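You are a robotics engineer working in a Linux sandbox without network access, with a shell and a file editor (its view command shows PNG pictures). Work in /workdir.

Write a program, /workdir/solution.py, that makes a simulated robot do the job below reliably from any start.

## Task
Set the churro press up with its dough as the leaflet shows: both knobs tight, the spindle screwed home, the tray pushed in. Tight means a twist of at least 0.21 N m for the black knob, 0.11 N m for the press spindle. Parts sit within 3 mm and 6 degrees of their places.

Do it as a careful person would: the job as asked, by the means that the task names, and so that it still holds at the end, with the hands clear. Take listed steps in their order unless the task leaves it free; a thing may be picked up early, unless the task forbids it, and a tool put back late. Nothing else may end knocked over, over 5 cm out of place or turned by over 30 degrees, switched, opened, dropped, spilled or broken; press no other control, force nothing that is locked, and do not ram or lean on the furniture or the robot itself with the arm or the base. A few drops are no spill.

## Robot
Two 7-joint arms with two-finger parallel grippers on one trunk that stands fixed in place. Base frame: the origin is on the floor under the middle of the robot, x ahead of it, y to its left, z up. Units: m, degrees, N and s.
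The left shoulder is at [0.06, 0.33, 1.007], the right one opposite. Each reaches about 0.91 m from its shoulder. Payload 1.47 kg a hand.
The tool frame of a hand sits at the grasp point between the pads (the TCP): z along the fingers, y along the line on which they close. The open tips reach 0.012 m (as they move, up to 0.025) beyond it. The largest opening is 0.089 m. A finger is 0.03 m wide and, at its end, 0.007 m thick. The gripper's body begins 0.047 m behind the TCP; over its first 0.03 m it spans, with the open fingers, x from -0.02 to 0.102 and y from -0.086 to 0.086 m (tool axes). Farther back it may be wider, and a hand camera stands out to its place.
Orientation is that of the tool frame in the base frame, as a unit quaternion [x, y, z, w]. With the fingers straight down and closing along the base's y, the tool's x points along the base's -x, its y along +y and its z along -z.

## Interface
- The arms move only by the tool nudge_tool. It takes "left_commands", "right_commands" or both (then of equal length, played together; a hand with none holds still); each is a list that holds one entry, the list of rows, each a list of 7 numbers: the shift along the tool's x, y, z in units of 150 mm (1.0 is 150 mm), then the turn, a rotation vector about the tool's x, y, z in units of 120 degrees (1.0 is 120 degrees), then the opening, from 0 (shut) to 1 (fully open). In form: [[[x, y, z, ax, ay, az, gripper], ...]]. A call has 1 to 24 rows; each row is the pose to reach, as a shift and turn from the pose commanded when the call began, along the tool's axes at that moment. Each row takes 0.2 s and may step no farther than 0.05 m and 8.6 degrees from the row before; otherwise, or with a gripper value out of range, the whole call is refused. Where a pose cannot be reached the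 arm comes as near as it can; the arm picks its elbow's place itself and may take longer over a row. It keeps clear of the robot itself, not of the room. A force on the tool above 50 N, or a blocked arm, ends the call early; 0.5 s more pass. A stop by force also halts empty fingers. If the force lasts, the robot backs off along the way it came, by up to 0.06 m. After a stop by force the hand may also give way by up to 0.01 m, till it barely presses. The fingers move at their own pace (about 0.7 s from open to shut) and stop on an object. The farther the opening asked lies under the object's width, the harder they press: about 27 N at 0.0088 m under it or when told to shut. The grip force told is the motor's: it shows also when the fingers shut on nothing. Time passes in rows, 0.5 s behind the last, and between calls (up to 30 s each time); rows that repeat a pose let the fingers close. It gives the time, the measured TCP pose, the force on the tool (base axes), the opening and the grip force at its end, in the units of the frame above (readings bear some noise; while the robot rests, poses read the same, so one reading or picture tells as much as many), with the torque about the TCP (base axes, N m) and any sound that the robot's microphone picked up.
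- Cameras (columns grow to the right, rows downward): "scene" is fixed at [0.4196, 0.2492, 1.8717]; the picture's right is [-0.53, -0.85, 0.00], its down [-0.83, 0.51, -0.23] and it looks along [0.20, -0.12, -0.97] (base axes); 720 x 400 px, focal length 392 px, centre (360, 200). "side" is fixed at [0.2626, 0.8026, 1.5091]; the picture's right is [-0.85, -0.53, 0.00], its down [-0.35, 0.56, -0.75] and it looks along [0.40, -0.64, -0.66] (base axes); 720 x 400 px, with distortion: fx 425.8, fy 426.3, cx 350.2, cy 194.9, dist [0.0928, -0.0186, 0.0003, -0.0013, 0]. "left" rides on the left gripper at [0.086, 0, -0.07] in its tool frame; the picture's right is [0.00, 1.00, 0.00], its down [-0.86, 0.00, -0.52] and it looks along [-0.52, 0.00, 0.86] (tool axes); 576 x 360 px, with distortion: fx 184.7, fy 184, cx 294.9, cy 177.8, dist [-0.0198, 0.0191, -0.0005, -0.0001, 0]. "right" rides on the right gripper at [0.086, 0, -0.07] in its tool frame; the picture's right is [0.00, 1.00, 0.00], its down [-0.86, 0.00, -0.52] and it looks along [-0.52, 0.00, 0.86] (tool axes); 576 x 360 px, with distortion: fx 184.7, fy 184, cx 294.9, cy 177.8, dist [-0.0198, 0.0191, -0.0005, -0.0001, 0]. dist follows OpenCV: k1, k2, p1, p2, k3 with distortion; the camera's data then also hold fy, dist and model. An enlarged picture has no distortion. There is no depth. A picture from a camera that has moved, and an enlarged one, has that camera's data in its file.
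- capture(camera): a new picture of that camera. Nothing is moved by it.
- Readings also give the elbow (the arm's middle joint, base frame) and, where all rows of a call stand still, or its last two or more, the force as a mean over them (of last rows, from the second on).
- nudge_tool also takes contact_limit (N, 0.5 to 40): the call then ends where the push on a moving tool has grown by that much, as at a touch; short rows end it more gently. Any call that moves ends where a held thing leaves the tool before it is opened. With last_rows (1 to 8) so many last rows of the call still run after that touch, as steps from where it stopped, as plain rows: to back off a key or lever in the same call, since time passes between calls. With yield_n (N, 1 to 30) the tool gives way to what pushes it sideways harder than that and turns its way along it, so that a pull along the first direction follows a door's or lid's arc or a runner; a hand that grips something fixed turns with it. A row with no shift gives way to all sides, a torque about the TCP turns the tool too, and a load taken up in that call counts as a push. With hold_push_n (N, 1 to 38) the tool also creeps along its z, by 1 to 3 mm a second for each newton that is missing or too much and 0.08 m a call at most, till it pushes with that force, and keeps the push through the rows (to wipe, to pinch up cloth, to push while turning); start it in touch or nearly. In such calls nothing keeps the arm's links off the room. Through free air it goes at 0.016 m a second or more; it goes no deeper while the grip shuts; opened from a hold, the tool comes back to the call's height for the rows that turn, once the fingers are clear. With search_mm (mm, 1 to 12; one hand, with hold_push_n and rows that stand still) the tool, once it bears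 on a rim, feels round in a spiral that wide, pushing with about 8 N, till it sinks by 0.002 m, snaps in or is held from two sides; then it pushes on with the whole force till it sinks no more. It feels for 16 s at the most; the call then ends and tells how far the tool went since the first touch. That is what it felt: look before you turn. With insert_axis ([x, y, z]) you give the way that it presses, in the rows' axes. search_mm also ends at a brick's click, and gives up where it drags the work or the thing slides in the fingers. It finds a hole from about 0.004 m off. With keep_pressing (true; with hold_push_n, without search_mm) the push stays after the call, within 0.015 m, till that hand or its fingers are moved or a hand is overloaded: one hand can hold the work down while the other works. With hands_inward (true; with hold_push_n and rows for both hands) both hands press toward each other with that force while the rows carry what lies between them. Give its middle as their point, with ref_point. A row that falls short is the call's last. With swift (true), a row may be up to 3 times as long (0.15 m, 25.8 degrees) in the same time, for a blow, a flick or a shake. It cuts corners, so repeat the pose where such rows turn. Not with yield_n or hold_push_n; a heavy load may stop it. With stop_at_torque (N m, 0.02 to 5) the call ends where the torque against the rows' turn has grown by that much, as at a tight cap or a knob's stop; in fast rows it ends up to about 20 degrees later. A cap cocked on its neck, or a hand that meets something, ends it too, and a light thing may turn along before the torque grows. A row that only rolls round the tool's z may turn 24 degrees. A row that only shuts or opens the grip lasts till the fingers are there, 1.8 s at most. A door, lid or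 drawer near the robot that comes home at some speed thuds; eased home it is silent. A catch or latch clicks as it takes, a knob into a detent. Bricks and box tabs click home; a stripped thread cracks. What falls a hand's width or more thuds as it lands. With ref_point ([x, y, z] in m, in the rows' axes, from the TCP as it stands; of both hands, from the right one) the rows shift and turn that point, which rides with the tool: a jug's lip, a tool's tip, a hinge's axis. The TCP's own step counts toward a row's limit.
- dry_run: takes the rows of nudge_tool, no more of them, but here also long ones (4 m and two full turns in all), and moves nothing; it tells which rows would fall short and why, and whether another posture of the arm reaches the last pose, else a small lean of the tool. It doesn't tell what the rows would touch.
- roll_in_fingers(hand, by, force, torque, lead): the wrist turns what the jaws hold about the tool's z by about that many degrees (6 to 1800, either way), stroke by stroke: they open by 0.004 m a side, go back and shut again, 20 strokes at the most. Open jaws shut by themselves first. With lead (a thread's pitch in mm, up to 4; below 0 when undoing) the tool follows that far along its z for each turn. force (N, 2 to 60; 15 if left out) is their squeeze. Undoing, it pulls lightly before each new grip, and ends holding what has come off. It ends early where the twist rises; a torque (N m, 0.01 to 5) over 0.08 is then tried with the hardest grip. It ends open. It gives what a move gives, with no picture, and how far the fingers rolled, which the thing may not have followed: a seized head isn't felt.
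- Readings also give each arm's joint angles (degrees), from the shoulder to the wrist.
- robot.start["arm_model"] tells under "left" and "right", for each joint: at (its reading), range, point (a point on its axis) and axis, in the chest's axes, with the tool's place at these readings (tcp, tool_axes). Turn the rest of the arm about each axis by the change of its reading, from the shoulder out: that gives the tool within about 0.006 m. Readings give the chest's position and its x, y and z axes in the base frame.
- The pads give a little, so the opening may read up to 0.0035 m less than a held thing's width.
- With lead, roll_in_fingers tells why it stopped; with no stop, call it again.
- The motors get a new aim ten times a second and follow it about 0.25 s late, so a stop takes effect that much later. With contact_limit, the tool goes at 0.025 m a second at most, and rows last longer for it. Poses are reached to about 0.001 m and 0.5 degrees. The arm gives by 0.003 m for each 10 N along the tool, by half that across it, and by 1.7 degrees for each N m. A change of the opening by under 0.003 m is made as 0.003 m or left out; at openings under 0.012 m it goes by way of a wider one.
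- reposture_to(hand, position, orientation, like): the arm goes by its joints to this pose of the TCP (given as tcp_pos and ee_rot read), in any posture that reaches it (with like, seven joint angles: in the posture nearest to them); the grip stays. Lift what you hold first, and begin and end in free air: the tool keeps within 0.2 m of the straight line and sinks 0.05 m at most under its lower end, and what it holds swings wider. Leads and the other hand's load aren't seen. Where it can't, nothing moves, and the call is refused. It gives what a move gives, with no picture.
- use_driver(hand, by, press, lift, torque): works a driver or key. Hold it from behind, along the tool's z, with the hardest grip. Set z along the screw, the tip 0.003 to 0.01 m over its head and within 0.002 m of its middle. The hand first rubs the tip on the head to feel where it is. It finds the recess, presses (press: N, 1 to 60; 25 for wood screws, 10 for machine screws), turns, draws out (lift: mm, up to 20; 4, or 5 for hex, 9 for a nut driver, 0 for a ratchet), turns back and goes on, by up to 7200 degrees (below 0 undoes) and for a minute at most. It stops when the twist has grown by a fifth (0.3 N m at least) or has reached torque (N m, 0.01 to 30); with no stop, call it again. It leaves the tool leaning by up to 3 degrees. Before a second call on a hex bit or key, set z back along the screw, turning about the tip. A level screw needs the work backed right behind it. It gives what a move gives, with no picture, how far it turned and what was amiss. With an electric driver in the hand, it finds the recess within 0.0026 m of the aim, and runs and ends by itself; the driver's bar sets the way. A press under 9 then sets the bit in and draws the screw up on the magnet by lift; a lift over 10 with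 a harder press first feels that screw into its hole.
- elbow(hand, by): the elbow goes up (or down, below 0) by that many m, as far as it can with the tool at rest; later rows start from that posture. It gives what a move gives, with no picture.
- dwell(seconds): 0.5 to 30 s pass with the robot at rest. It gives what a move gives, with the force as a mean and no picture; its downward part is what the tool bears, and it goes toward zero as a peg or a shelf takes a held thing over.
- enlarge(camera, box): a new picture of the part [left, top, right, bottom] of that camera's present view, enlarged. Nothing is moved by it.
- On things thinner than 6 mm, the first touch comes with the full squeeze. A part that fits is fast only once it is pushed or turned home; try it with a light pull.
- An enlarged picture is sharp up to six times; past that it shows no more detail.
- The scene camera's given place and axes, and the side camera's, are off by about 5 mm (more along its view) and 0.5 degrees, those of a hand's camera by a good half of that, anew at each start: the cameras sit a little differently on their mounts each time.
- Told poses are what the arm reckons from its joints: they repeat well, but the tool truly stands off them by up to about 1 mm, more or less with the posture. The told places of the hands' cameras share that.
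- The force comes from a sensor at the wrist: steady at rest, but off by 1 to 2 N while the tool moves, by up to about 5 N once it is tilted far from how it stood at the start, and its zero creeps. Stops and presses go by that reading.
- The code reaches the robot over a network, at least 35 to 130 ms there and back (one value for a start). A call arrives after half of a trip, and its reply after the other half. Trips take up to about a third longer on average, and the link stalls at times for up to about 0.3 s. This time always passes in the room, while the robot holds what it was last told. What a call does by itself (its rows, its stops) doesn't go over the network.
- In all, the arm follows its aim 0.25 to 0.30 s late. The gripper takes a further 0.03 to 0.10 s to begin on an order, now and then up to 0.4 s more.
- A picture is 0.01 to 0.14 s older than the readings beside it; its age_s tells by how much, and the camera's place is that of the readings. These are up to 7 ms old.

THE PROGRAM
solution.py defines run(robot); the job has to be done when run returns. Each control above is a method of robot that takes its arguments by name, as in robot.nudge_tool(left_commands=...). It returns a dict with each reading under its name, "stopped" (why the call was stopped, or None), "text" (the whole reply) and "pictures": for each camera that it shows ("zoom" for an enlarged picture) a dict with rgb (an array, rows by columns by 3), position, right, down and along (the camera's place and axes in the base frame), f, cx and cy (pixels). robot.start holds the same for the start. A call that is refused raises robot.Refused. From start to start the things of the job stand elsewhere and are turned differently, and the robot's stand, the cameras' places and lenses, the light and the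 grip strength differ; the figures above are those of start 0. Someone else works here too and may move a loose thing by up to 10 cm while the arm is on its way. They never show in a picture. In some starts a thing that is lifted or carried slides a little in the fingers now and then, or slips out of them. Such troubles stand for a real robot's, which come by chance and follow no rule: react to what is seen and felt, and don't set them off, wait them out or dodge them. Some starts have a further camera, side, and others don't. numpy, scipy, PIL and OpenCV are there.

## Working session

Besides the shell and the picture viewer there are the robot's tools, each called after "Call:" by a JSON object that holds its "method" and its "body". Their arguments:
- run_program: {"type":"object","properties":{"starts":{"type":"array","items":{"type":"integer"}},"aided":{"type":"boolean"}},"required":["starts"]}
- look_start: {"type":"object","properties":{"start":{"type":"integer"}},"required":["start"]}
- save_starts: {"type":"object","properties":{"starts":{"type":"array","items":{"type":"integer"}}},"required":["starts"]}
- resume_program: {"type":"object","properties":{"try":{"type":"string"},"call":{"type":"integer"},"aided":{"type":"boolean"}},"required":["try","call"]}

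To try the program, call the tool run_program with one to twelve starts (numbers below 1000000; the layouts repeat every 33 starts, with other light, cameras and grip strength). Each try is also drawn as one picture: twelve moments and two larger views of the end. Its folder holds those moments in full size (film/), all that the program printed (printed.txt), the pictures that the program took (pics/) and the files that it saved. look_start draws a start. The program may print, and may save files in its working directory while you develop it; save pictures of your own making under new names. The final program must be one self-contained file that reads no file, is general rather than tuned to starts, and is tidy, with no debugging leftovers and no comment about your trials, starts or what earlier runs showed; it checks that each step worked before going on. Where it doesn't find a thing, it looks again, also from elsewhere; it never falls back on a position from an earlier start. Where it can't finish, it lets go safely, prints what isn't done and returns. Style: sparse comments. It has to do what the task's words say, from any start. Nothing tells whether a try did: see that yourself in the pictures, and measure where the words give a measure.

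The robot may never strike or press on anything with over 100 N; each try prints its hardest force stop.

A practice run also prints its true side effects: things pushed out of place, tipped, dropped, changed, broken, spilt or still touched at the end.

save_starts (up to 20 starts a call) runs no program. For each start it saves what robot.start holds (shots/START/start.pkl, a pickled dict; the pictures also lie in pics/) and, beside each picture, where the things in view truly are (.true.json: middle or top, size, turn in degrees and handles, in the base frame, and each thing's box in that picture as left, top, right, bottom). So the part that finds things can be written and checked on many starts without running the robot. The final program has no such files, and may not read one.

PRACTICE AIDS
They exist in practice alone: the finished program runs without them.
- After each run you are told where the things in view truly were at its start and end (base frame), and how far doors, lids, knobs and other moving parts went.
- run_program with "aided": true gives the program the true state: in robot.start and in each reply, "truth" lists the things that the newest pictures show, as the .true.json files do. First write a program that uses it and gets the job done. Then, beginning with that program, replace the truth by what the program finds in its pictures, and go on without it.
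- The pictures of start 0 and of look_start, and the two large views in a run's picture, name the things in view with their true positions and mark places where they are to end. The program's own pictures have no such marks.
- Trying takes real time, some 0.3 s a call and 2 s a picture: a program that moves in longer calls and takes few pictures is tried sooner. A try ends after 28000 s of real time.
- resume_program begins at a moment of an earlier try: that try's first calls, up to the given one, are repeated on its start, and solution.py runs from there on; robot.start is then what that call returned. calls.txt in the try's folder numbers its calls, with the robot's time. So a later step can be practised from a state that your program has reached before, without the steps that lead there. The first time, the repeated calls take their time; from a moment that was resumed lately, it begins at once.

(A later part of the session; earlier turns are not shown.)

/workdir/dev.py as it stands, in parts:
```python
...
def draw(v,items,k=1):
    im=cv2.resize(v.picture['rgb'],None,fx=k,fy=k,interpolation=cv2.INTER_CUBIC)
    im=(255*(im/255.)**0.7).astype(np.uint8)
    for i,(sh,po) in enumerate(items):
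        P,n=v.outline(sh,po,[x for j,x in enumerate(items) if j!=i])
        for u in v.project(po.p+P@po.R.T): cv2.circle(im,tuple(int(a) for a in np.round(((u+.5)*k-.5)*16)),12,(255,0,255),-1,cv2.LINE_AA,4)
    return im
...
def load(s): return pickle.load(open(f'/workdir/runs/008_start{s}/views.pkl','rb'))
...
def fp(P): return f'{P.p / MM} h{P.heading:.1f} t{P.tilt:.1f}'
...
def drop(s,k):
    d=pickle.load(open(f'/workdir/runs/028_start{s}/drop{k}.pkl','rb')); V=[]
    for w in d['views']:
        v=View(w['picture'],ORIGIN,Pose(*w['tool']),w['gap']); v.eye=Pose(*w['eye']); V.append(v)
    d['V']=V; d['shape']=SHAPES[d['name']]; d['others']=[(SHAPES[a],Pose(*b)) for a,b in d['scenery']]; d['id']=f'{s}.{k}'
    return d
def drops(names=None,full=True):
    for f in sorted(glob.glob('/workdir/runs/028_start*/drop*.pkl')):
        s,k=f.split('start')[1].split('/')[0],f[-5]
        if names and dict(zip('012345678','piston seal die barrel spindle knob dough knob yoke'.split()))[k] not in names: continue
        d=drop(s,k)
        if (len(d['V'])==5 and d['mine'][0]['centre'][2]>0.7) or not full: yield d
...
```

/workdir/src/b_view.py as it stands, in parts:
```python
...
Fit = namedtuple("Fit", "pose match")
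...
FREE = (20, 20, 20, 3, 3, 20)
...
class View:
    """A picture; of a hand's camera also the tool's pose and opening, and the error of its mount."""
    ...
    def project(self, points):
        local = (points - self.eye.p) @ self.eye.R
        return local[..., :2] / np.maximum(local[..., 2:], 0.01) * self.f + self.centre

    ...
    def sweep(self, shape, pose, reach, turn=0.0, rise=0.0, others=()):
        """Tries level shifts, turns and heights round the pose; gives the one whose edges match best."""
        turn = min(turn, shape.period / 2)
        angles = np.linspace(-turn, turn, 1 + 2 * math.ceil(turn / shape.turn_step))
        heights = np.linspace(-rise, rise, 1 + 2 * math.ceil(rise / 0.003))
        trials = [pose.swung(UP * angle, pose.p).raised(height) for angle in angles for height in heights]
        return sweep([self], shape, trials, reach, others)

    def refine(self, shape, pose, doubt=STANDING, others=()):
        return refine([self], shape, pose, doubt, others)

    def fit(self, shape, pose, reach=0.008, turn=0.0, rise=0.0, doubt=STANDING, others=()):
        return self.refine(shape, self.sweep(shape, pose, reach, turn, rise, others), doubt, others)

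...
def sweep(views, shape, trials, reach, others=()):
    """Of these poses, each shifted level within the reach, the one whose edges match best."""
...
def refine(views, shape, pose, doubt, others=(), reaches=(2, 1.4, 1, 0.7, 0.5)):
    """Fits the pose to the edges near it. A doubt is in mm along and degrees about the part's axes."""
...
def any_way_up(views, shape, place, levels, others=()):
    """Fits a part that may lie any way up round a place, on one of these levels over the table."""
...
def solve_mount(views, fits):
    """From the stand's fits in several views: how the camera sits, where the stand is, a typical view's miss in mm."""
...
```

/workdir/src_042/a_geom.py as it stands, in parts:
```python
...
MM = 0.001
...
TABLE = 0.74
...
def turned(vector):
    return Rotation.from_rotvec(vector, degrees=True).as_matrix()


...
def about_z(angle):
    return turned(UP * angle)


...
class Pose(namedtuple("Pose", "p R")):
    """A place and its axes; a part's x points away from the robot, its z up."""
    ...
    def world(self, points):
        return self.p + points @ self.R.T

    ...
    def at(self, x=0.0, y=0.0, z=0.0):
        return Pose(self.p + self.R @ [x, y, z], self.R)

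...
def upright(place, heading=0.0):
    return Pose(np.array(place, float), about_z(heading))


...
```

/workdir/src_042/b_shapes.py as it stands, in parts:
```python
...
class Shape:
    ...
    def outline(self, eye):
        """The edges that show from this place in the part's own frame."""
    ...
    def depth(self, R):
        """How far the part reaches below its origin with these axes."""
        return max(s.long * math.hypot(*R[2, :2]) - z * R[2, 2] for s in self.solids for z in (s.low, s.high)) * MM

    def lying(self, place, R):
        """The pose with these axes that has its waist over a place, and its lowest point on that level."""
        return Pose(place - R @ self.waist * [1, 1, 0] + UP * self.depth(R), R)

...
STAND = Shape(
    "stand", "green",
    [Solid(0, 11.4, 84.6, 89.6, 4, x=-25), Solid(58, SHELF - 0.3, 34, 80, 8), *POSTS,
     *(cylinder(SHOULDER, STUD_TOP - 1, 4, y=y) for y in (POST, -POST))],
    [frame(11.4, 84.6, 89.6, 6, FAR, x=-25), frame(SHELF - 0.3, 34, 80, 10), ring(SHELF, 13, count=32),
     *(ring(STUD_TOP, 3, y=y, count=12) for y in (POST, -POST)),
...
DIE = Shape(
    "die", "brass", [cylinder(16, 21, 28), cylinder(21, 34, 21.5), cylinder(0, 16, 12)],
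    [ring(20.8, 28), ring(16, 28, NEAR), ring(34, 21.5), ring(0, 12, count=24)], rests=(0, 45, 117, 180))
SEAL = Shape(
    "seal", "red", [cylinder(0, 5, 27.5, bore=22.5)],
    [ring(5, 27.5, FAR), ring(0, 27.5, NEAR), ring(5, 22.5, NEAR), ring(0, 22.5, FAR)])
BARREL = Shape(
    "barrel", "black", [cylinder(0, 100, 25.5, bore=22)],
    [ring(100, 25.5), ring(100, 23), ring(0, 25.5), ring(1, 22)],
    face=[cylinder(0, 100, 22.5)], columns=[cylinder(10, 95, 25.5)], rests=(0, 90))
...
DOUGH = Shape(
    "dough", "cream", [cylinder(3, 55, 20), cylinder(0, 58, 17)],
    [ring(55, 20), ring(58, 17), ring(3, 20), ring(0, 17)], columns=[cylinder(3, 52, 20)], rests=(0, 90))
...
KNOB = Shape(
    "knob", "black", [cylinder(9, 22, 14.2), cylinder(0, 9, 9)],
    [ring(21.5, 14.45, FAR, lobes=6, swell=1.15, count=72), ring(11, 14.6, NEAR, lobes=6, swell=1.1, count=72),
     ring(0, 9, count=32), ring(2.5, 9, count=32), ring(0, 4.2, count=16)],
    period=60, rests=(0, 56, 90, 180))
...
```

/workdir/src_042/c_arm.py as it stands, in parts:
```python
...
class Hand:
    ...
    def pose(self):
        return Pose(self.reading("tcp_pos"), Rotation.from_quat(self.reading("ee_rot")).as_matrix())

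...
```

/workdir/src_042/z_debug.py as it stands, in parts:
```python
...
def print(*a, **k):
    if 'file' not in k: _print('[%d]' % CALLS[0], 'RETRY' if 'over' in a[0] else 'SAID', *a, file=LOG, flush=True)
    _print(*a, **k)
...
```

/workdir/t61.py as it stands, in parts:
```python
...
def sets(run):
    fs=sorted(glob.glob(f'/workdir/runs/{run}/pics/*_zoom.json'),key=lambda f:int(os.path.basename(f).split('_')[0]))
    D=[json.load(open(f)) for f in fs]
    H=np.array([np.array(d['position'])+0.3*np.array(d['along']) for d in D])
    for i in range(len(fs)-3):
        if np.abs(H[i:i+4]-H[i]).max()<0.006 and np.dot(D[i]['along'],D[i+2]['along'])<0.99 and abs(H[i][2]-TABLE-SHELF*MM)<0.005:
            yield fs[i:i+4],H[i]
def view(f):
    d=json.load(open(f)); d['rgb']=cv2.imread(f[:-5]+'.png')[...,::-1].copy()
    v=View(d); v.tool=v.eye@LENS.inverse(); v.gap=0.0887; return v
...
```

View /workdir/o103.png

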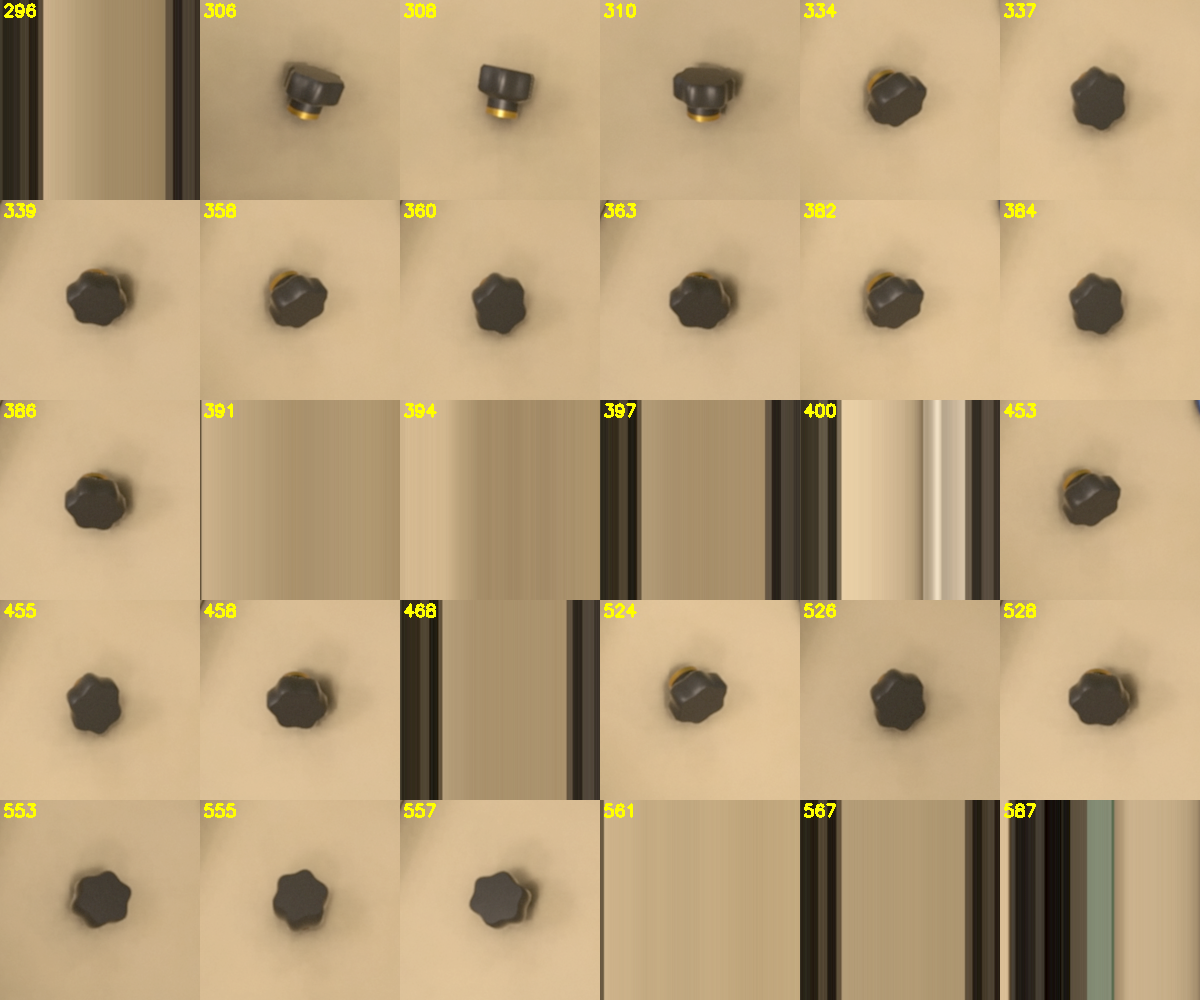

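```bash
cd /workdir && grep -n "KNOB = " -B1 -A8 src/b_shapes.py; grep -n "class Shape" -A62 src/b_shapes.py; cat > t64.py <<'E'
from t61 import *
run='043_start103'
R=None
def mount_of(run,k):
    fs,h=list(sets(run))[k]
    views=[view(f) for f in fs]
    stand=views[0].fit(STAND,upright([*h[:2],TABLE],0),0.012,40,0,FREE).pose
    stand=upright([*stand.p[:2],TABLE],stand.heading)
    fitted=lambda st:[(s,st@upright([0,0,z*MM])) for s,z in((DIE,54),(SEAL,75),(BARREL,80))] if k else []
    fits=[v.fit(STAND,stand,0.018,3,0.009,FREE,fitted(stand)) for v in views]
    return solve_mount(views,fits)[0]
def V(run,n,m):
    v=view(f'/workdir/runs/{run}/pics/{n:03d}_zoom.json'); return View(v.picture,m,v.tool,0.04)
def centre(vs):
    A=sum(np.eye(3)-np.outer(d,d) for d in [ray(v) for v in vs]); b=sum((np.eye(3)-np.outer(ray(v),ray(v)))@v.eye.p for v in vs)
    return np.linalg.solve(A,b)
def ray(v):
    h,w=v.tone.shape[:2]; d=v.eye.R@np.r_[(np.array([w,h])/2-v.centre)/v.f,1]; return d/np.linalg.norm(d)
SETS=[(306,308,310),(334,337,339),(358,360,363),(382,384,386),(453,455,458),(524,526,528),(553,555,557)]
if __name__=='__main__':
    m=mount_of(run,1); print(m.p/MM)
    pickle.dump((m.p,m.R),open('m103.pkl','wb'))
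    ims=[]
    for ns in SETS:
        vs=[V(run,n,m) for n in ns]; c=centre(vs)
        f=any_way_up(vs,KNOB,c,[0,0.005,0.013,0.03])
        print(ns,c/MM,fp(f.pose),round(f.match,2),'aloft',round((f.pose.p[2]-KNOB.depth(f.pose.R)-TABLE)/MM,1))
        row=[]
        for v in vs:
            im=draw(v,[(KNOB,f.pose)],2); u=(v.project(c)*2).astype(int); row.append(im[u[1]-90:u[1]+90,u[0]-90:u[0]+90])
        ims.append(np.vstack(row))
    cv2.imwrite('o103.png',np.hstack(ims)[...,::-1])
E
python3 t64.py
```

```text
132-    face=[Solid(0, 10, 13, 75, 13), cylinder(0, 10, 28.7)], period=180)
133:KNOB = Shape(
134-    "knob", "black", [cylinder(9, 22, 14.2), cylinder(0, 9, 9)],
135-    [ring(21.5, 14.45, FAR, lobes=6, swell=1.15, count=72), ring(11, 14.6, NEAR, lobes=6, swell=1.1, count=72),
136-     ring(0, 9, count=32), ring(2.5, 9, count=32), ring(0, 4.2, count=16)],
137-    period=60, rests=(0, 56, 90, 180))
138-SPINDLE = Shape(
139-    "spindle", "black", [cylinder(87, 103, 22.5), cylinder(0, 87, 6)],
140-    [ring(102, 23, FAR, lobes=8, swell=-0.9, count=96), ring(89, 23, NEAR, lobes=8, swell=-0.9, count=96)],
141-    period=45, columns=[cylinder(28, 80, 6)], rests=(0, 78, 90, 180))
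51:class Shape:
52-    """A part as the camera sees it. Its face is the patch of its colour as seen from above, its period
53-    the turn after which it looks the same, and its rests are the tilts at which it can lie."""
54-
55-    def __init__(self, name, colour, solids, edges, face=None, period=0, columns=(), rests=(0,)):
56-        self.name, self.colour, self.period, self.columns, self.rests = name, colour, period, columns, rests
57-        self.solids, self.face, self.edges = solids, face or solids[:1], np.vstack(edges)
58-        self.height = max(s.high for s in solids) * MM
59-        self.size = 2 * max(max(abs(s.x) + s.long, abs(s.y) + s.wide) for s in solids) * MM
60-        self.width = min(self.size, 0.13)
61-        self.turn_step = 1.5 if self.size > 0.1 else period / 8 + 0.1
62-        self.waist = UP * (solids[0].low + solids[0].high) / 2 * MM
63-
64-    def outline(self, eye):
65-        """The edges that show from this place in the part's own frame."""
66-        sight = eye - self.edges[:, :3]
67-        facing = (sight * np.cross(self.edges[:, 3:6], UP)).sum(1)
68-        found = [self.edges[self.edges[:, 6] * facing * sight[:, 2] <= 0]]
69-        from_aside = len(self.rests) > 1 and math.hypot(*eye[:2]) > abs(eye[2])
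70-        for c in self.solids if from_aside else self.columns:
71-            dx, dy = eye[0] - c.x, eye[1] - c.y
72-            if math.hypot(dx, dy) > 1.2 * c.round:
73-                for sign in (-1, 1):
74-                    a = math.atan2(dy, dx) + sign * math.acos(c.round / math.hypot(dx, dy))
75-                    x, y = c.x + c.round * math.cos(a), c.y + c.round * math.sin(a)
76-                    count = round((c.high - c.low) / 2) if from_aside else 12
77-                    found.append(line((x, y, c.low), (x, y, c.high), count=count))
78-        found = np.vstack(found)
79-        return found[~self.hides(found[:, :3], eye)]
80-
81-    def depth(self, R):
82-        """How far the part reaches below its origin with these axes."""
83-        return max(s.long * math.hypot(*R[2, :2]) - z * R[2, 2] for s in self.solids for z in (s.low, s.high)) * MM
84-
85-    def lying(self, place, R):
86-        """The pose with these axes that has its waist over a place, and its lowest point on that level."""
87-        return Pose(place - R @ self.waist * [1, 1, 0] + UP * self.depth(R), R)
88-
89-    def hides(self, points, eye):
90-        return np.any([s.hides(points, eye) for s in self.solids], axis=0)
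91-
92-
93-SHELF, SHOULDER, STUD_TOP, POST, BACKSTOP = 70, 181, 200, 62, -29.5
94-POSTS = [cylinder(SHELF, SHOULDER, 7, y=y) for y in (POST, -POST)]
95-STAND = Shape(
96-    "stand", "green",
97-    [Solid(0, 11.4, 84.6, 89.6, 4, x=-25), Solid(58, SHELF - 0.3, 34, 80, 8), *POSTS,
98-     *(cylinder(SHOULDER, STUD_TOP - 1, 4, y=y) for y in (POST, -POST))],
99-    [frame(11.4, 84.6, 89.6, 6, FAR, x=-25), frame(SHELF - 0.3, 34, 80, 10), ring(SHELF, 13, count=32),
100-     *(ring(STUD_TOP, 3, y=y, count=12) for y in (POST, -POST)),
101-     *(ring(STUD_TOP - 1, 4, FAR, y=y, count=16) for y in (POST, -POST))],
102-    period=360, columns=POSTS)
103-BLOCK = Shape("parts block", "orange", [Solid(0, 30, 35, 95, 0)], [frame(30, 35, 95, 2)], period=180)
104-DIE = Shape(
105-    "die", "brass", [cylinder(16, 21, 28), cylinder(21, 34, 21.5), cylinder(0, 16, 12)],
106-    [ring(20.8, 28), ring(16, 28, NEAR), ring(34, 21.5), ring(0, 12, count=24)], rests=(0, 45, 117, 180))
107-SEAL = Shape(
108-    "seal", "red", [cylinder(0, 5, 27.5, bore=22.5)],
109-    [ring(5, 27.5, FAR), ring(0, 27.5, NEAR), ring(5, 22.5, NEAR), ring(0, 22.5, FAR)])
110-BARREL = Shape(
111-    "barrel", "black", [cylinder(0, 100, 25.5, bore=22)],
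112-    [ring(100, 25.5), ring(100, 23), ring(0, 25.5), ring(1, 22)],
113-    face=[cylinder(0, 100, 22.5)], columns=[cylinder(10, 95, 25.5)], rests=(0, 90))
[-1.89 -1.08  1.46]
(306, 308, 310) [811.86 -60.69 749.58] [805.89 -64.88 748.09] h125.5 t53.4 0.64 aloft 0.9
(334, 337, 339) [ 584.71 -200.13  756.82] [ 595.29 -190.43  747.03] h-25.6 t54.8 0.63 aloft -0.3
(358, 360, 363) [ 585.12 -198.05  758.79] [ 583.34 -196.85  737.82] h32.8 t9.4 0.6 aloft -3.6
(382, 384, 386) [ 586.33 -200.34  758.17] [ 583.8  -197.76  738.02] h29.6 t8.0 0.58 aloft -3.2
(453, 455, 458) [ 585.76 -202.    761.28] [ 585.91 -198.39  737.06] h29.7 t5.8 0.6 aloft -3.8
(524, 526, 528) [ 585.03 -200.89  758.61] [ 598.07 -192.87  745.98] h-103.5 t56.0 0.68 aloft -1.5
(553, 555, 557) [ 581.59 -198.92  756.46] [ 583.15 -198.69  739.1 ] h0.2 t4.5 0.66 aloft -1.6
```

View /workdir/o103.png

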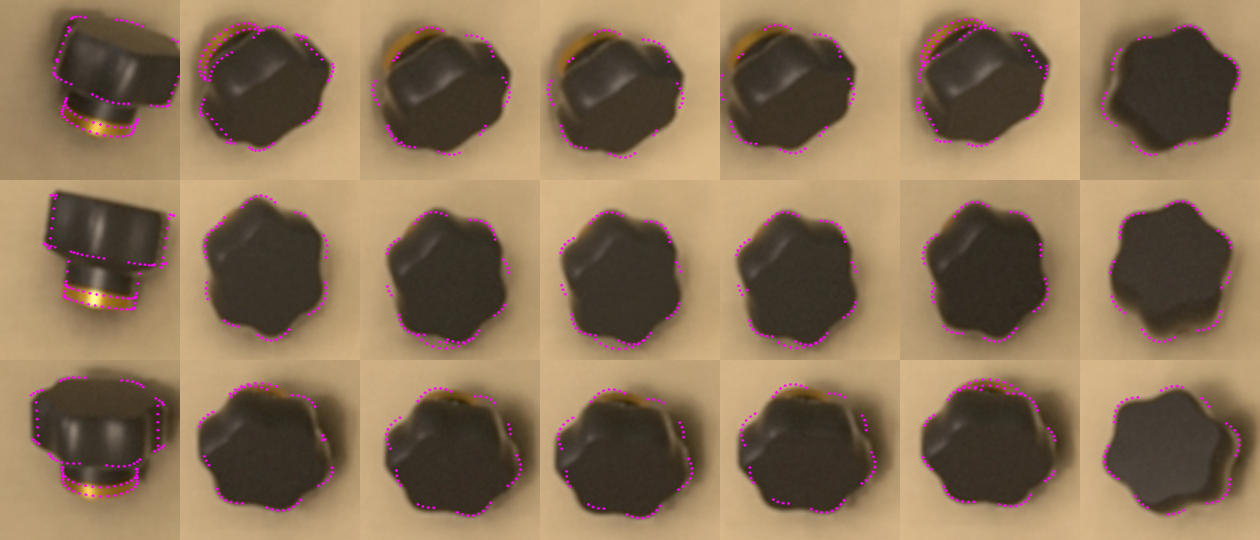

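```bash
cd /workdir && cat > t65.py <<'E'
from t64 import *
m=Pose(*pickle.load(open('m103.pkl','rb')))
def hyp(views, shape, place, levels, others=()):
    found, groups, length = [], [], max(shape.size, shape.height)
    two_ended, doubt = 180 in shape.rests, (10, 10, 10, 20, 20, 20) if len(views) > 1 else (5, 5, 5, 3, 3, 10)
    for tilt in shape.rests + (155,) * two_ended:
        if tilt % 180:
            headings = np.arange(0, 360 if two_ended else 180, min(15, 0.5 / length))
            groups += [(tilt, some) for some in np.array_split(headings, 2 * len(views))]
        else:
            groups.append((tilt, np.arange(0, shape.period + 0.05, 2 * shape.turn_step)))
    for tilt, headings in groups:
        trials = [shape.lying(np.r_[place[:2], TABLE + level], about_z(heading) @ turned([tilt, 0, 0]))
                  for level in levels for heading in headings]
        pose = sweep(views, shape, trials, max(0.016, 0.3 * length), others)
        fit = refine(views, shape, pose, doubt, others, (4, 3, 2, 1.4, 1, 0.8))
        aloft = fit.pose.p[2] - shape.depth(fit.pose.R) - TABLE
        points, in_all = (sum(len(view.outline(shape, fit.pose, screens)[0]) for view in views)
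                          for screens in (others, ()))
        found.append(((fit.match - 0.35 - 2 * max(aloft, -10 * aloft - 0.03)) * math.sqrt(points), fit, tilt, pose, aloft, points))
    return sorted(found,key=lambda f:-f[0])
def ax(P): return f'to {math.degrees(math.atan2(P.R[1,2],P.R[0,2])):.0f} t{P.tilt:.0f} w{P.world(KNOB.waist)/MM}'
if __name__=='__main__':
  for ns in SETS:
    vs=[V(run,n,m) for n in ns]; c=centre(vs); print(ns)
    for s,f,t,p,a,n in hyp(vs,KNOB,c,[0,0.005,0.013,0.03])[:4]: print(f'   {s:.2f} m{f.match:.2f} n{n} rest{t} start {ax(p)} -> {ax(f.pose)} aloft {a/MM:.1f}')
E
python3 t65.py; sed -n 1,50p src/b_shapes.py; ls t2*.py t3*.py t4*.py t5*.py 2>/dev/null | tr '\n' ' '; grep -l "any_way_up" t*.py
```

```text
(306, 308, 310)
   4.85 m0.64 n277 rest56 start to 15 t56 w[818.52 -62.02 756.13] -> to 9 t53 w[818.18 -62.9  757.32] aloft 0.9
   3.21 m0.52 n346 rest90 start to -0 t90 w[818.52 -63.35 754.2 ] -> to 2 t88 w[819.18 -62.98 753.32] aloft -1.1
   2.83 m0.51 n296 rest90 start to -75 t90 w[818.52 -62.02 754.2 ] -> to -73 t88 w[818.37 -63.48 752.36] aloft -2.1
   2.81 m0.50 n320 rest180 start to -75 t180 w[817.19 -68.69 746.5 ] -> to -115 t178 w[817.1  -69.05 745.01] aloft -1.9
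(334, 337, 339)
   3.89 m0.63 n196 rest56 start to -120 t56 w[ 586.04 -198.8   756.13] -> to -141 t55 w[ 585.44 -198.38  755.98] aloft -0.3
   2.40 m0.50 n279 rest90 start to -135 t90 w[ 582.04 -200.13  759.2 ] -> to -135 t87 w[ 582.68 -201.08  759.44] aloft 4.9
   2.34 m0.51 n204 rest56 start to 105 t56 w[ 586.04 -198.8   756.13] -> to 117 t38 w[ 584.17 -198.6   756.95] aloft -0.8
   1.99 m0.48 n238 rest56 start to -45 t56 w[ 583.37 -197.46  756.13] -> to -55 t42 w[ 584.62 -198.61  756.61] aloft -0.9
(358, 360, 363)
   2.96 m0.60 n159 rest0 start to 0 t0 w[ 585.12 -196.72  755.5 ] -> to 1 t9 w[ 585.87 -196.8   753.11] aloft -3.6
   2.58 m0.54 n182 rest56 start to -120 t56 w[ 585.12 -196.72  756.13] -> to -116 t40 w[ 584.19 -196.75  756.1 ] aloft -1.6
   2.32 m0.49 n259 rest56 start to -30 t56 w[ 583.79 -198.05  756.13] -> to -34 t43 w[ 583.68 -197.98  756.6 ] aloft -0.9
   2.26 m0.51 n187 rest56 start to 180 t56 w[ 585.12 -196.72  756.13] -> to -167 t54 w[ 585.35 -196.28  753.98] aloft -2.4
(382, 384, 386)
   2.78 m0.58 n149 rest0 start to 0 t0 w[ 583.67 -197.67  755.5 ] -> to 7 t8 w[ 585.95 -197.48  753.36] aloft -3.2
   2.59 m0.53 n219 rest56 start to 180 t56 w[ 585.   -197.67  756.13] -> to -166 t59 w[ 584.82 -197.3   755.98] aloft 0.3
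   2.17 m0.50 n198 rest56 start to -120 t56 w[ 585.   -197.67  756.13] -> to -131 t54 w[ 585.41 -197.47  754.31] aloft -2.1
   1.79 m0.47 n278 rest90 start to -150 t90 w[ 582.33 -199.    759.2 ] -> to -149 t78 w[ 582.36 -199.    760.42] aloft 5.2
(453, 455, 458)
   2.89 m0.60 n149 rest0 start to 0 t0 w[ 585.76 -198.    755.5 ] -> to 21 t6 w[ 587.37 -197.83  752.48] aloft -3.8
   2.64 m0.51 n260 rest56 start to -30 t56 w[ 584.42 -198.    756.13] -> to -33 t44 w[ 584.75 -199.12  756.42] aloft -0.9
   2.30 m0.52 n176 rest56 start to 180 t56 w[ 587.09 -198.    756.13] -> to -160 t51 w[ 586.79 -197.42  753.8 ] aloft -2.9
   2.19 m0.51 n245 rest56 start to -45 t56 w[ 584.42 -198.    756.13] -> to -55 t44 w[ 586.54 -197.27  753.46] aloft -3.9
(524, 526, 528)
   4.67 m0.68 n199 rest56 start to 180 t56 w[ 586.37 -198.22  756.13] -> to -152 t56 w[ 586.7  -198.85  754.65] aloft -1.5
   3.27 m0.64 n149 rest0 start to 0 t0 w[ 586.37 -198.22  755.5 ] -> to 16 t7 w[ 587.98 -198.7   752.33] aloft -4.2
   2.51 m0.51 n276 rest90 start to -165 t90 w[ 583.7  -200.89  759.2 ] -> to -169 t76 w[ 583.76 -199.59  760.34] aloft 5.0
   2.37 m0.51 n213 rest56 start to -90 t56 w[ 586.37 -199.56  756.13] -> to -100 t50 w[ 586.28 -199.48  756.6 ] aloft -0.3
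(553, 555, 557)
   3.81 m0.66 n144 rest0 start to 0 t0 w[ 581.59 -198.92  755.5 ] -> to -176 t4 w[ 581.95 -198.78  754.55] aloft -1.6
   2.43 m0.53 n191 rest56 start to -90 t56 w[ 580.26 -197.58  756.13] -> to -100 t37 w[ 581.63 -198.47  754.38] aloft -3.4
   2.35 m0.52 n206 rest56 start to -150 t56 w[ 581.59 -198.92  756.13] -> to -145 t57 w[ 581.43 -199.76  757.72] aloft 1.8
   2.33 m0.50 n242 rest56 start to 75 t56 w[ 581.59 -198.92  756.13] -> to 81 t44 w[ 582.24 -199.24  755.55] aloft -1.8
# ---------------------------------------------------------------- shapes

ALWAYS, FAR, NEAR = 0, 1, -1


class Solid(namedtuple("Solid", "low high long wide round x y wall", defaults=(0, 0, 1e3))):
    """An upright box with rounded corners, by its half sizes; hollow if it has a wall."""

    def distance(self, x, y):
        u, v = abs(x - self.x) - self.long + self.round, abs(y - self.y) - self.wide + self.round
        return np.hypot(np.maximum(u, 0), np.maximum(v, 0)) + np.minimum(np.maximum(u, v), 0) - self.round

    def hides(self, points, eye):
        way = eye - points
        with np.errstate(divide="ignore", invalid="ignore"):
            first, last = np.sort(np.clip((np.array([[self.low + 0.3], [self.high - 0.3]]) - points[:, 2])
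                                          / way[:, 2], 0, 1), axis=0)
            nearest = (([self.x, self.y] - points[:, :2]) * way[:, :2]).sum(1) / (way[:, :2] ** 2).sum(1)
        shares = np.vstack([np.linspace(first, last, 9), np.clip(nearest, first, last)])
        distance = self.distance(points[:, 0] + shares * way[:, 0], points[:, 1] + shares * way[:, 1])
        return (last > first) & (distance.min(0) < -0.3) & (distance.max(0) > 0.3 - self.wall)


def cylinder(low, high, radius, x=0, y=0, bore=-1e3):
    return Solid(low, high, radius, radius, radius, x, y, radius - bore)


def edge(points, tangents, rule):
    return np.c_[points, tangents / np.linalg.norm(tangents, axis=1)[:, None], np.full(len(points), rule)]


def ring(z, radius, rule=ALWAYS, x=0, y=0, lobes=0, swell=0.0, arc=(0, 360), count=48):
    a = np.radians(np.linspace(*arc, count, endpoint=False) + (arc[1] - arc[0]) / count / 2)
    r, rise = radius + swell * np.cos(lobes * a), -swell * lobes * np.sin(lobes * a)
    c, s = np.cos(a), np.sin(a)
    return edge(np.c_[x + r * c, y + r * s, z + 0 * a], np.c_[rise * c - r * s, rise * s + r * c, 0 * a], rule)


def line(start, end, rule=ALWAYS, count=16):
    start, way = np.array(start, float), np.subtract(end, start)
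    return edge(start + np.outer((np.arange(count) + 0.5) / count, way), np.tile(way, (count, 1)), rule)


def frame(z, long, wide, corner, rule=ALWAYS, x=0, count=20):
    a, b = long - corner, wide - corner
    ends = [(x - a, -wide, x + a, -wide), (x + long, -b, x + long, b),
            (x + a, wide, x - a, wide), (x - long, b, x - long, -b)]
    return np.vstack([line((x0, y0, z), (x1, y1, z), rule, count) for x0, y0, x1, y1 in ends])


t2.py t20.py t21.py t22.py t23.py t24.py t25.py t26.py t27.py t3.py t4.py t5.py t10.py
t11.py
t12.py
t14.py
t15.py
t16.py
t64.py
```

```bash
cd /workdir && ls -lt t1[0-6].py | head -4; cat t16.py; echo ------; cat t15.py
```

```text
-rw-r--r-- 1 agent agent  450 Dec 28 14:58 t16.py
-rw-r--r-- 1 agent agent  658 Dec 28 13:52 t14.py
-rw-r--r-- 1 agent agent 1029 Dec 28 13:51 t15.py
-rw-r--r-- 1 agent agent  921 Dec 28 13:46 t13.py
from dev import *
c=cp('031_start17','5'); mount=Pose(*c['hands'][1][0])
n=sorted(glob.glob('runs/031_start17/pics/*.png'))[-8:]
ims=[]
for f in n:
    v=pic('031_start17',os.path.basename(f)[:3],mount,0.038)
    for sc,po in v.patches(YOKE,TABLE,6,True):
        g=any_way_up([v],YOKE,po.p,[.003,0]); h=v.fit(YOKE,po,.022,6,doubt=(20,20,4,0,0,20))
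        print(f[-12:-9],round(sc,2),fp(po),'any',round(g.match,2),fp(g.pose),'fit',round(h.match,2))
------
from dev import *
r=rec('029_start0',[l.split()[2] for l in open('runs/029_start0/log.txt') if 'FIT' in l and 'knob' in l][0]); mount=View(r.picture).eye.inverse()@r.eye
V=[pic('029_start0',n,mount,0.041) for n in ('181','183','185')]
for P in ([.539,-.389,.753],[.545,-.38,.753],[.535,-.395,.753]):
    f=any_way_up(V,KNOB,np.array(P),[0,.005,.013,.03]); print(fp(f.pose),f.match,[v.painted('black',f.pose.world(KNOB.waist),.007) for v in V])
W=[pic('029_start0',n,mount,0.041) for n in ('199','201')]
print([v.painted('black',np.array([.820,-.209,.758]),.007) for v in W])
import itertools
for t in (56,79):
  pose=KNOB.lying(np.array([.539,-.389,.74]),about_z(f.pose.heading)@turned([t,0,0])); pose=sweep(V,KNOB,[pose],.016); g=refine(V,KNOB,pose,(10,10,10,20,20,20),(),(4,3,2,1.4,1,.8)); print(t,fp(g.pose),g.match)
v=pic('029_start0','178',mount,0.041)
sheet('/tmp/m.png',4,[draw(v,[(KNOB,f.pose)],3)[300:800,620:1120] for v in V]+[cv2.resize(np.dstack([v.colours['table']*255]*3).astype(np.uint8),(500,500))],list('abcd'))
```

```bash
cd /workdir && cat t12.py; echo -----; cat t11.py; python3 - <<'E'
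exec(open('dev.py').read())
for d in drops(): print(d['id'],d['name'],d['mine'][0] if d['id'].startswith('0.') else '',end=' | ')
E
```

```text
from dev import *
import time,multiprocessing as mp
log=lambda *a:None
exec(open('src/d_job.py').read())
st=cp('027_start7','0')['start']
class R: start={**st,'left_finger_gap':.08,'right_finger_gap':.08}
def one(key):
    d=drop(*key); t=d['mine'][0]; c=np.array(t['centre']); sh=d['shape']; fn=f'/tmp/pose_{d["id"]}.pkl'
    if not os.path.exists(fn): pickle.dump(tuple(any_way_up([d['V'][i] for i in (2,3,4)],sh,c+([0,.04,0] if d['id']=='49.4' else 0),(0,.005,.013,.03),d['others']).pose),open(fn,'wb'))
    pose=Pose(*pickle.load(open(fn,'rb')))
    job=Job(R); thing=[x for x in job.things if x.shape is sh][0]
    for s,p in d['others']: [x for x in job.things if x.shape is s and x is not thing and not x.pose][0].pose=p
    thing.stood=upright([.745,.352,.744])
    hand=job.left if int(key[1])<5 else job.right; out=f"{d['id']} {sh.name}"; t0=time.time()
    for _ in range(5):
        out+=f' t{pose.tilt:.0f}@{pose.p[0]:.2f},{pose.p[1]:.2f}'
        if pose.tilt<9 or sh in(BARREL,DOUGH) and pose.tilt>171: break
        try: pick,place,thick=job.plan_turn(hand,thing,pose)
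        except Failed: out+=' FAILED'; break
        ln=lambda T:'h%.0f/L%.0f'%(wrapped(T.heading+180),np.degrees(np.arctan2(T.R[2,0],-T.R[2,2])))
        w=pick.local(pose.world(sh.waist))/MM
        out+=f' [{ln(pick)} w{thick/MM:.0f} b{tip_reach(thick)/MM-w[2]:.0f} r{clearance(pick,thick+.011,job.scenery([thing]))/MM:.0f} > {ln(place)}]'
        pose=place@pick.inverse()@pose
    return out+f' {time.time()-t0:.0f}s'
if __name__=='__main__':
    keys=[tuple(d['id'].split('.')) for d in drops(sys.argv[1:] or None) if d['mine'][0]['tilt']>10 and d['name'] not in('yoke',)]
    cv2.setNumThreads(1); print('\n'.join(mp.Pool(2).map(one,keys,1)))
-----
from dev import *
import multiprocessing as mp
def one(key):
    d=drop(*key); sh=d['shape']; v=d['V'][0]; c=np.array(d['mine'][0]['centre']) if d['mine'] else None
    if c is not None and c[2]<.7: return ''
    out=[]
    for sc,p in v.patches(sh,TABLE,6,True):
        if any(o is sh and apart(q.p,p.p)<.025 for o,q in d['others']): continue
        f=any_way_up([v],sh,p.p,(0.003,),d['others'])
        out.append((sc+f.match,sc,f.match,f.pose))
    out.sort(key=lambda o:-o[0])
    tag=lambda P:'' if c is None else '*' if apart(P.at(z=sh.height/2).p,c)<.02 else '-'
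    inv=c is None or v.holds(v.project(c[None]))[0]
    if c is not None and out and tag(out[0][3])=='*' and (len(out)<2 or out[0][0]-out[1][0]>.25 or tag(out[1][3])=='*') and out[0][0]>1.2: return ''
    return f"{d['id']} {sh.name} {'' if inv else 'OUT '}"+' '.join(f'{tag(P)}{a:.2f}/{b:.2f}'+(f'/t{P.tilt:.0f}' if c is None else '') for _,a,b,P in out[:3])+'\n'
if __name__=='__main__':
    keys=[tuple(d['id'].split('.')) for d in drops(sys.argv[1:] or None,False)]
    cv2.setNumThreads(1); print(len(keys)); print(''.join(mp.Pool(2).map(one,keys,1)))
33.2 die  | 33.3 barrel  | 33.5 knob  | 33.6 dough  | 33.7 knob  | 33.8 yoke  | 35.0 piston  | 35.2 die  | 35.3 barrel  | 35.4 spindle  | 35.5 knob  | 35.6 dough  | 35.7 knob  | 35.8 yoke  | 37.0 piston  | 37.2 die  | 37.3 barrel  | 37.4 spindle  | 37.5 knob  | 37.6 dough  | 37.7 knob  | 37.8 yoke  | 39.0 piston  | 39.2 die  | 39.3 barrel  | 39.4 spindle  | 39.5 knob  | 39.6 dough  | 39.7 knob  | 39.8 yoke  | 42.0 piston  | 42.2 die  | 42.3 barrel  | 42.4 spindle  | 42.5 knob  | 42.6 dough  | 42.7 knob  | 42.8 yoke  | 44.0 piston  | 44.2 die  | 44.3 barrel  | 44.4 spindle  | 44.5 knob  | 44.6 dough  | 44.7 knob  | 44.8 yoke  | 45.0 piston  | 49.0 piston  | 49.2 die  | 49.4 spindle  | 49.5 knob  | 49.7 knob  | 52.0 piston  | 52.3 barrel  | 52.4 spindle  | 52.5 knob  | 52.8 yoke  | 
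```

```bash
cd /workdir && cat > t66.py <<'E'
from t65 import *
import time
def hyp2(views, shape, place, levels, others=(), parts=24, doubt=(10,10,10,20,20,20), reaches=(4, 3, 2, 1.4, 1, 0.8)):
    found, groups, length = [], [], max(shape.size, shape.height)
    two_ended = 180 in shape.rests
    for tilt in shape.rests + (155,) * two_ended:
        if tilt % 180:
            headings = np.arange(0, 360 if two_ended else 180, min(15, 0.5 / length))
            groups += [(tilt, some) for some in np.array_split(headings, min(parts,len(headings)))]
        else:
            groups.append((tilt, np.arange(0, shape.period + 0.05, 2 * shape.turn_step)))
    for tilt, headings in groups:
        trials = [shape.lying(np.r_[place[:2], TABLE + level], about_z(heading) @ turned([tilt, 0, 0]))
                  for level in levels for heading in headings]
        pose = sweep(views, shape, trials, max(0.016, 0.3 * length), others)
        fit = refine(views, shape, pose, doubt, others, reaches)
        aloft = fit.pose.p[2] - shape.depth(fit.pose.R) - TABLE
        points, in_all = (sum(len(view.outline(shape, fit.pose, screens)[0]) for view in views)
                          for screens in (others, ()))
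        fit = Fit(fit.pose, fit.match * min(1.0, 1.5 * points / max(in_all, 40 * len(views))))
        found.append(((fit.match - 0.35 - 2 * max(aloft, -10 * aloft - 0.03)) * math.sqrt(points), fit, tilt, pose, aloft, points))
    return sorted(found,key=lambda f:-f[0])
def job(a):
    ns,kw=a; t0=time.time()
    vs=[V(run,n,m) for n in ns]; c=centre(vs); H=hyp2(vs,KNOB,c,[0,0.005,0.013,0.03],**kw)
    up=[h for h in H if h[1].pose.tilt<20][:1]
    return f'{ns} {time.time()-t0:.0f}s\n'+''.join(f'   {s:.2f} m{f.match:.2f} n{n} rest{t} start {ax(p)} -> {ax(f.pose)} aloft {a/MM:.1f}\n' for s,f,t,p,a,n in H[:2]+up)
if __name__=='__main__':
  for kw in({},):
    print(kw)
    with Pool(2) as p: print(''.join(p.map(job,[(ns,kw) for ns in SETS],1)))
E
python3 t66.py
```

```text
{}
(306, 308, 310) 8s
   4.85 m0.64 n277 rest56 start to 15 t56 w[818.52 -62.02 756.13] -> to 9 t53 w[818.18 -62.9  757.32] aloft 0.9
   4.79 m0.64 n284 rest56 start to -0 t56 w[817.19 -63.35 756.13] -> to 6 t54 w[818.52 -63.   756.98] aloft 0.5
   2.37 m0.55 n147 rest0 start to 0 t0 w[814.52 -63.35 755.5 ] -> to 150 t17 w[816.39 -62.91 754.07] aloft -3.4
(334, 337, 339) 8s
   4.46 m0.67 n195 rest56 start to -135 t56 w[ 584.71 -198.8   756.13] -> to -143 t55 w[ 585.26 -198.23  755.6 ] aloft -0.7
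   3.89 m0.63 n196 rest56 start to -120 t56 w[ 586.04 -198.8   756.13] -> to -141 t55 w[ 585.44 -198.38  755.98] aloft -0.3
   1.74 m0.51 n159 rest0 start to 0 t0 w[ 584.71 -197.46  755.5 ] -> to -10 t10 w[ 586.49 -197.53  752.89] aloft -3.9
(358, 360, 363) 9s
   4.43 m0.65 n211 rest56 start to -135 t56 w[ 585.12 -198.05  756.13] -> to -147 t58 w[ 584.72 -197.39  755.25] aloft -0.6
   3.55 m0.60 n199 rest56 start to -165 t56 w[ 583.79 -196.72  756.13] -> to -153 t55 w[ 584.99 -197.    754.64] aloft -1.7
   2.96 m0.60 n159 rest0 start to 0 t0 w[ 585.12 -196.72  755.5 ] -> to 1 t9 w[ 585.87 -196.8   753.11] aloft -3.6
(382, 384, 386) 8s
   4.98 m0.69 n209 rest56 start to -135 t56 w[ 585.   -199.    756.13] -> to -147 t58 w[ 584.63 -197.84  755.65] aloft -0.2
   4.64 m0.67 n212 rest56 start to -165 t56 w[ 583.67 -197.67  756.13] -> to -149 t58 w[ 584.64 -197.81  755.51] aloft -0.3
   2.78 m0.58 n149 rest0 start to 0 t0 w[ 583.67 -197.67  755.5 ] -> to 7 t8 w[ 585.95 -197.48  753.36] aloft -3.2
(453, 455, 458) 8s
   4.41 m0.65 n209 rest56 start to -135 t56 w[ 585.76 -199.33  756.13] -> to -148 t58 w[ 585.94 -198.25  755.19] aloft -0.6
   2.92 m0.55 n200 rest56 start to -165 t56 w[ 585.76 -198.    756.13] -> to -154 t55 w[ 586.32 -197.79  754.48] aloft -1.7
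   2.89 m0.60 n149 rest0 start to 0 t0 w[ 585.76 -198.    755.5 ] -> to 21 t6 w[ 587.37 -197.83  752.48] aloft -3.8
(524, 526, 528) 10s
   5.16 m0.71 n208 rest56 start to -135 t56 w[ 586.37 -199.56  756.13] -> to -147 t58 w[ 586.51 -199.2   755.16] aloft -0.7
   5.12 m0.70 n211 rest56 start to -165 t56 w[ 586.37 -199.56  756.13] -> to -150 t59 w[ 586.46 -199.11  755.09] aloft -0.6
   3.27 m0.64 n149 rest0 start to 0 t0 w[ 586.37 -198.22  755.5 ] -> to 16 t7 w[ 587.98 -198.7   752.33] aloft -4.2
(553, 555, 557) 8s
   3.81 m0.66 n144 rest0 start to 0 t0 w[ 581.59 -198.92  755.5 ] -> to -176 t4 w[ 581.95 -198.78  754.55] aloft -1.6
   2.89 m0.54 n228 rest56 start to -75 t56 w[ 581.59 -197.58  756.13] -> to -74 t42 w[ 581.45 -199.18  756.41] aloft -1.1
   3.81 m0.66 n144 rest0 start to 0 t0 w[ 581.59 -198.92  755.5 ] -> to -176 t4 w[ 581.95 -198.78  754.55] aloft -1.6
```

```bash
cd /workdir && python3 - <<'E'
p='src/b_view.py'; s=open(p).read()
old='''            headings = np.arange(0, 360 if two_ended else 180, min(15, 0.5 / length))
            groups += [(tilt, some) for some in np.array_split(headings, 2 * len(views))]
'''
new='''            span = 360 if two_ended else 180
            headings = np.arange(0, span, min(15, 0.5 / length))
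            groups += [(tilt, some) for some in np.array_split(headings, span // 15 if len(views) > 1 else 2)]
'''
assert old in s
open(p,'w').write(s.replace(old,new))
E
cat > t67.py <<'E'
from t65 import *
import time, sol_043 as OLD
def one(key):
    d=drop(*key); t=d['mine'][0]; c=np.array(t['centre']); sh=d['shape']; vs=[d['V'][i] for i in (2,3,4)]
    c2=c+([0,.04,0] if d['id']=='49.4' else 0); out=f"{d['id']} {sh.name} true t{t['tilt']:.0f}:"; bad=False
    res=[]
    for fn in (OLD.any_way_up,any_way_up):
        t0=time.time(); f=fn(vs,sh,c2,(0,.005,.013,.03),d['others']); 
        dt=abs(f.pose.tilt-t['tilt']); dt=min(dt,abs(180-f.pose.tilt-t['tilt'])) if sh in(BARREL,DOUGH) else dt
        res.append((dt,f.match,time.time()-t0))
        out+=f'  t{f.pose.tilt:.0f} m{f.match:.2f} off{np.linalg.norm(f.pose.at(z=sh.height/2).p-c)/MM:.1f} {time.time()-t0:.0f}s'
    return out,res
if __name__=='__main__':
    keys=[tuple(d['id'].split('.')) for d in drops() if d['name']!='yoke']
    with Pool(2) as p: R=p.map(one,keys,1)
    for o,r in R:
        if max(r[0][0],r[1][0])>5 or abs(r[0][1]-r[1][1])>0.04: print(o)
    A=np.array([r for _,r in R]); print(len(R),'tilt err mean',A[:,:,0].mean(0),'>8:',(A[:,:,0]>8).sum(0),'match',A[:,:,1].mean(0),'time max',A[:,:,2].max(0))
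E
timeout 575 python3 t67.py
```

```text
49.4 spindle true t78:  t84 m0.56 off5.7 19s  t84 m0.56 off5.7 24s
50 tilt err mean [1.45 1.4 ] >8: [0 0] match [0.77 0.77] time max [18.92 24.37]
```

```bash
cd /workdir && cat full.py; cat sm.sh ev.sh lq.sh; sed -n 1,45p src/z_debug.py | cut -c1-220; python3 build.py full.py
```

```text
def run(robot):
    job=make_job(robot)
    try:
        for i,(name,step) in enumerate(job.steps()):
            if i<FIRST: continue
            log('STEP',i,name,job.left.state.get('clock'),job.right.state.get('clock')); job.persist(step); checkpoint(job,str(i))
        for h in (job.left,job.right): job.park(h)
        log('DONE')
    except Exception: log(traceback.format_exc())
FIRST=0
#!/bin/bash
# sm.sh RUN : summary
for d in $(ls -d /workdir/runs/$1_start* | sort -t t -k3 -n); do echo "== $(basename $d) $(grep STEP $d/log.txt | tail -1 | cut -d' ' -f3-)"; grep -E "RETRY|DOUBT|DONE|Error|Failed|left the tool|thud|crack" $d/log.txt | sed -e 's/ F \[.*gap/ gap/' -e 's/ q \[[^]]*\]//' | cut -c1-${2:-150} | head -${3:-8}; done
#!/bin/bash
# ev.sh RUN_startN from to : compact log lines between calls
awk -v a=$2 -v b=$3 '{n=substr($1,2)+0} n>=a && n<=b' /workdir/runs/$1/log.txt | sed -e 's/ q \[[^]]*\]//' -e 's/ M \[[^]]*\]//' -e 's/nudge_tool //' -e 's/stopped in row \([0-9]*\) ([a-z]* hand):/STOP\1/' -e 's/; the commanded pose.*//' -e 's/TRUTH [a-z]* [a-z]*/T/' -e 's/the force on the tool changed.*//' -e "s/{'contact_limit': \([0-9.]*\)}/cl\1/" -e 's/sight_//' -e 's/, /,/g' -e 's/  */ /g' | awk '$2=="T"{k=substr($0,index($0," T")); if(k in seen)next; seen[k]=1} {print}' | cut -c1-${4:-125}
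#!/bin/bash
# lq.sh RUN_startN from to [width]: log lines with joints
awk -v a=$2 -v b=$3 '{n=substr($1,2)+0} n>=a && n<=b' /workdir/runs/$1/log.txt | sed -e 's/ M \[[^]]*\]//' -e 's/nudge_tool //' -e 's/  */ /g' -e 's/stopped in row \([0-9]*\) ([a-z]* hand):/STOP\1/' -e "s/{'contact_limit': \([0-9.]*\)}/cl\1/" | cut -c1-${4:-125}

# ---------------------------------------------------------------- development only
import pickle, base64, traceback, os, time
np.set_printoptions(precision=2, suppress=True, linewidth=200)
LOG = open('log.txt', 'w'); CALLS = [0]; PIC = [0]
def log(*a): print(f'[{CALLS[0]}]', *a, file=LOG, flush=True)
def fp(P): return f'{P.p / MM} h{P.heading:.1f} t{P.tilt:.1f}'
class Spy:
    def __init__(s, robot): s.r = robot; s.start = robot.start; s.Refused = robot.Refused
    def __getattr__(s, n):
        f = getattr(s.r, n)
        def g(**k):
            r = f(**k); CALLS[0] += 1
            side = k.get('hand') or k.get('camera') or ('left' if 'left_commands' in k else 'right' if 'right_commands' in k else None)
            if n != 'enlarge':
                for sd in ([side] if side in ('left', 'right') else ['left']):
                    if f'{sd}_tcp_pos' in r:
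                        log(n, sd[0], np.array(r[f'{sd}_tcp_pos']) / MM, 'F', np.array(r[f'{sd}_contact_force']), 'M', r[f'{sd}_moment'], 'gap', round(r[f'{sd}_finger_gap'] / MM, 1), r[f'{sd}_grip_force'], 'q', np.array(
            for t in (r.get('truth') or []) if WATCH and n != 'dwell' else []:
                if t['name'] in WATCH: log('  TRUTH', t['name'], t['centre'], t['yaw'], t['tilt'], t['foot_top_z'])
            return r
        return g
WATCH = []
import inspect
def logged(method):
    def g(s, shape, pose, *a, **k):
        f = method(s, shape, pose, *a, **k)
        caller = inspect.stack(0)[1].function
        if caller not in ('locate', 'fit', 'level', 'g') and inspect.stack(0)[2].function != 'locate' and not (caller == '<listcomp>' and method.__name__ == 'refine'):
            b = inspect.signature(method).bind(s, shape, pose, *a, **k); b.apply_defaults(); others = b.arguments['others']
            PIC[0] += 1; name = f'f{PIC[0]:03d}_{shape.name.split()[-1]}'
            log('FIT', name, caller, method.__name__, 'match %.2f' % f.match, fp(f.pose), 'd', (f.pose.p - pose.p) / MM)
            im = (255 * (s.picture['rgb'] / 255.) ** 0.7).astype(np.uint8)
            P, n = s.outline(shape, f.pose, others)
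            for u in s.project(f.pose.world(P)): cv2.circle(im, tuple(int(a) for a in np.round(u * 16)), 12, (255, 0, 255), -1, cv2.LINE_AA, 4)
            cv2.imwrite(name + '.jpg', im[..., ::-1])
            pickle.dump(dict(picture=s.picture, eye=tuple(s.eye), tool=s.tool and tuple(s.tool), gap=s.gap, pose=tuple(pose), fit=tuple(f.pose), args=[v for n, v in b.arguments.items() if n not in ('self', 'shape', 'pose
        return f
    return g
View.fit, View.level, View.refine = logged(View.fit), logged(View.level), logged(View.refine)
def snap(hand, name, point=None, size=None):
    v = hand.look(point, size); cv2.imwrite(name + '.jpg', (255 * (v.picture['rgb'] / 255.) ** 0.7).astype(np.uint8)[..., ::-1]); return v
def checkpoint(job, name):
    T = lambda p: None if p is None else tuple(p)
    keep = {k: v for k, v in job.robot.start.items() if k in ('arm_model', 'chest position', 'chest axes')}
```

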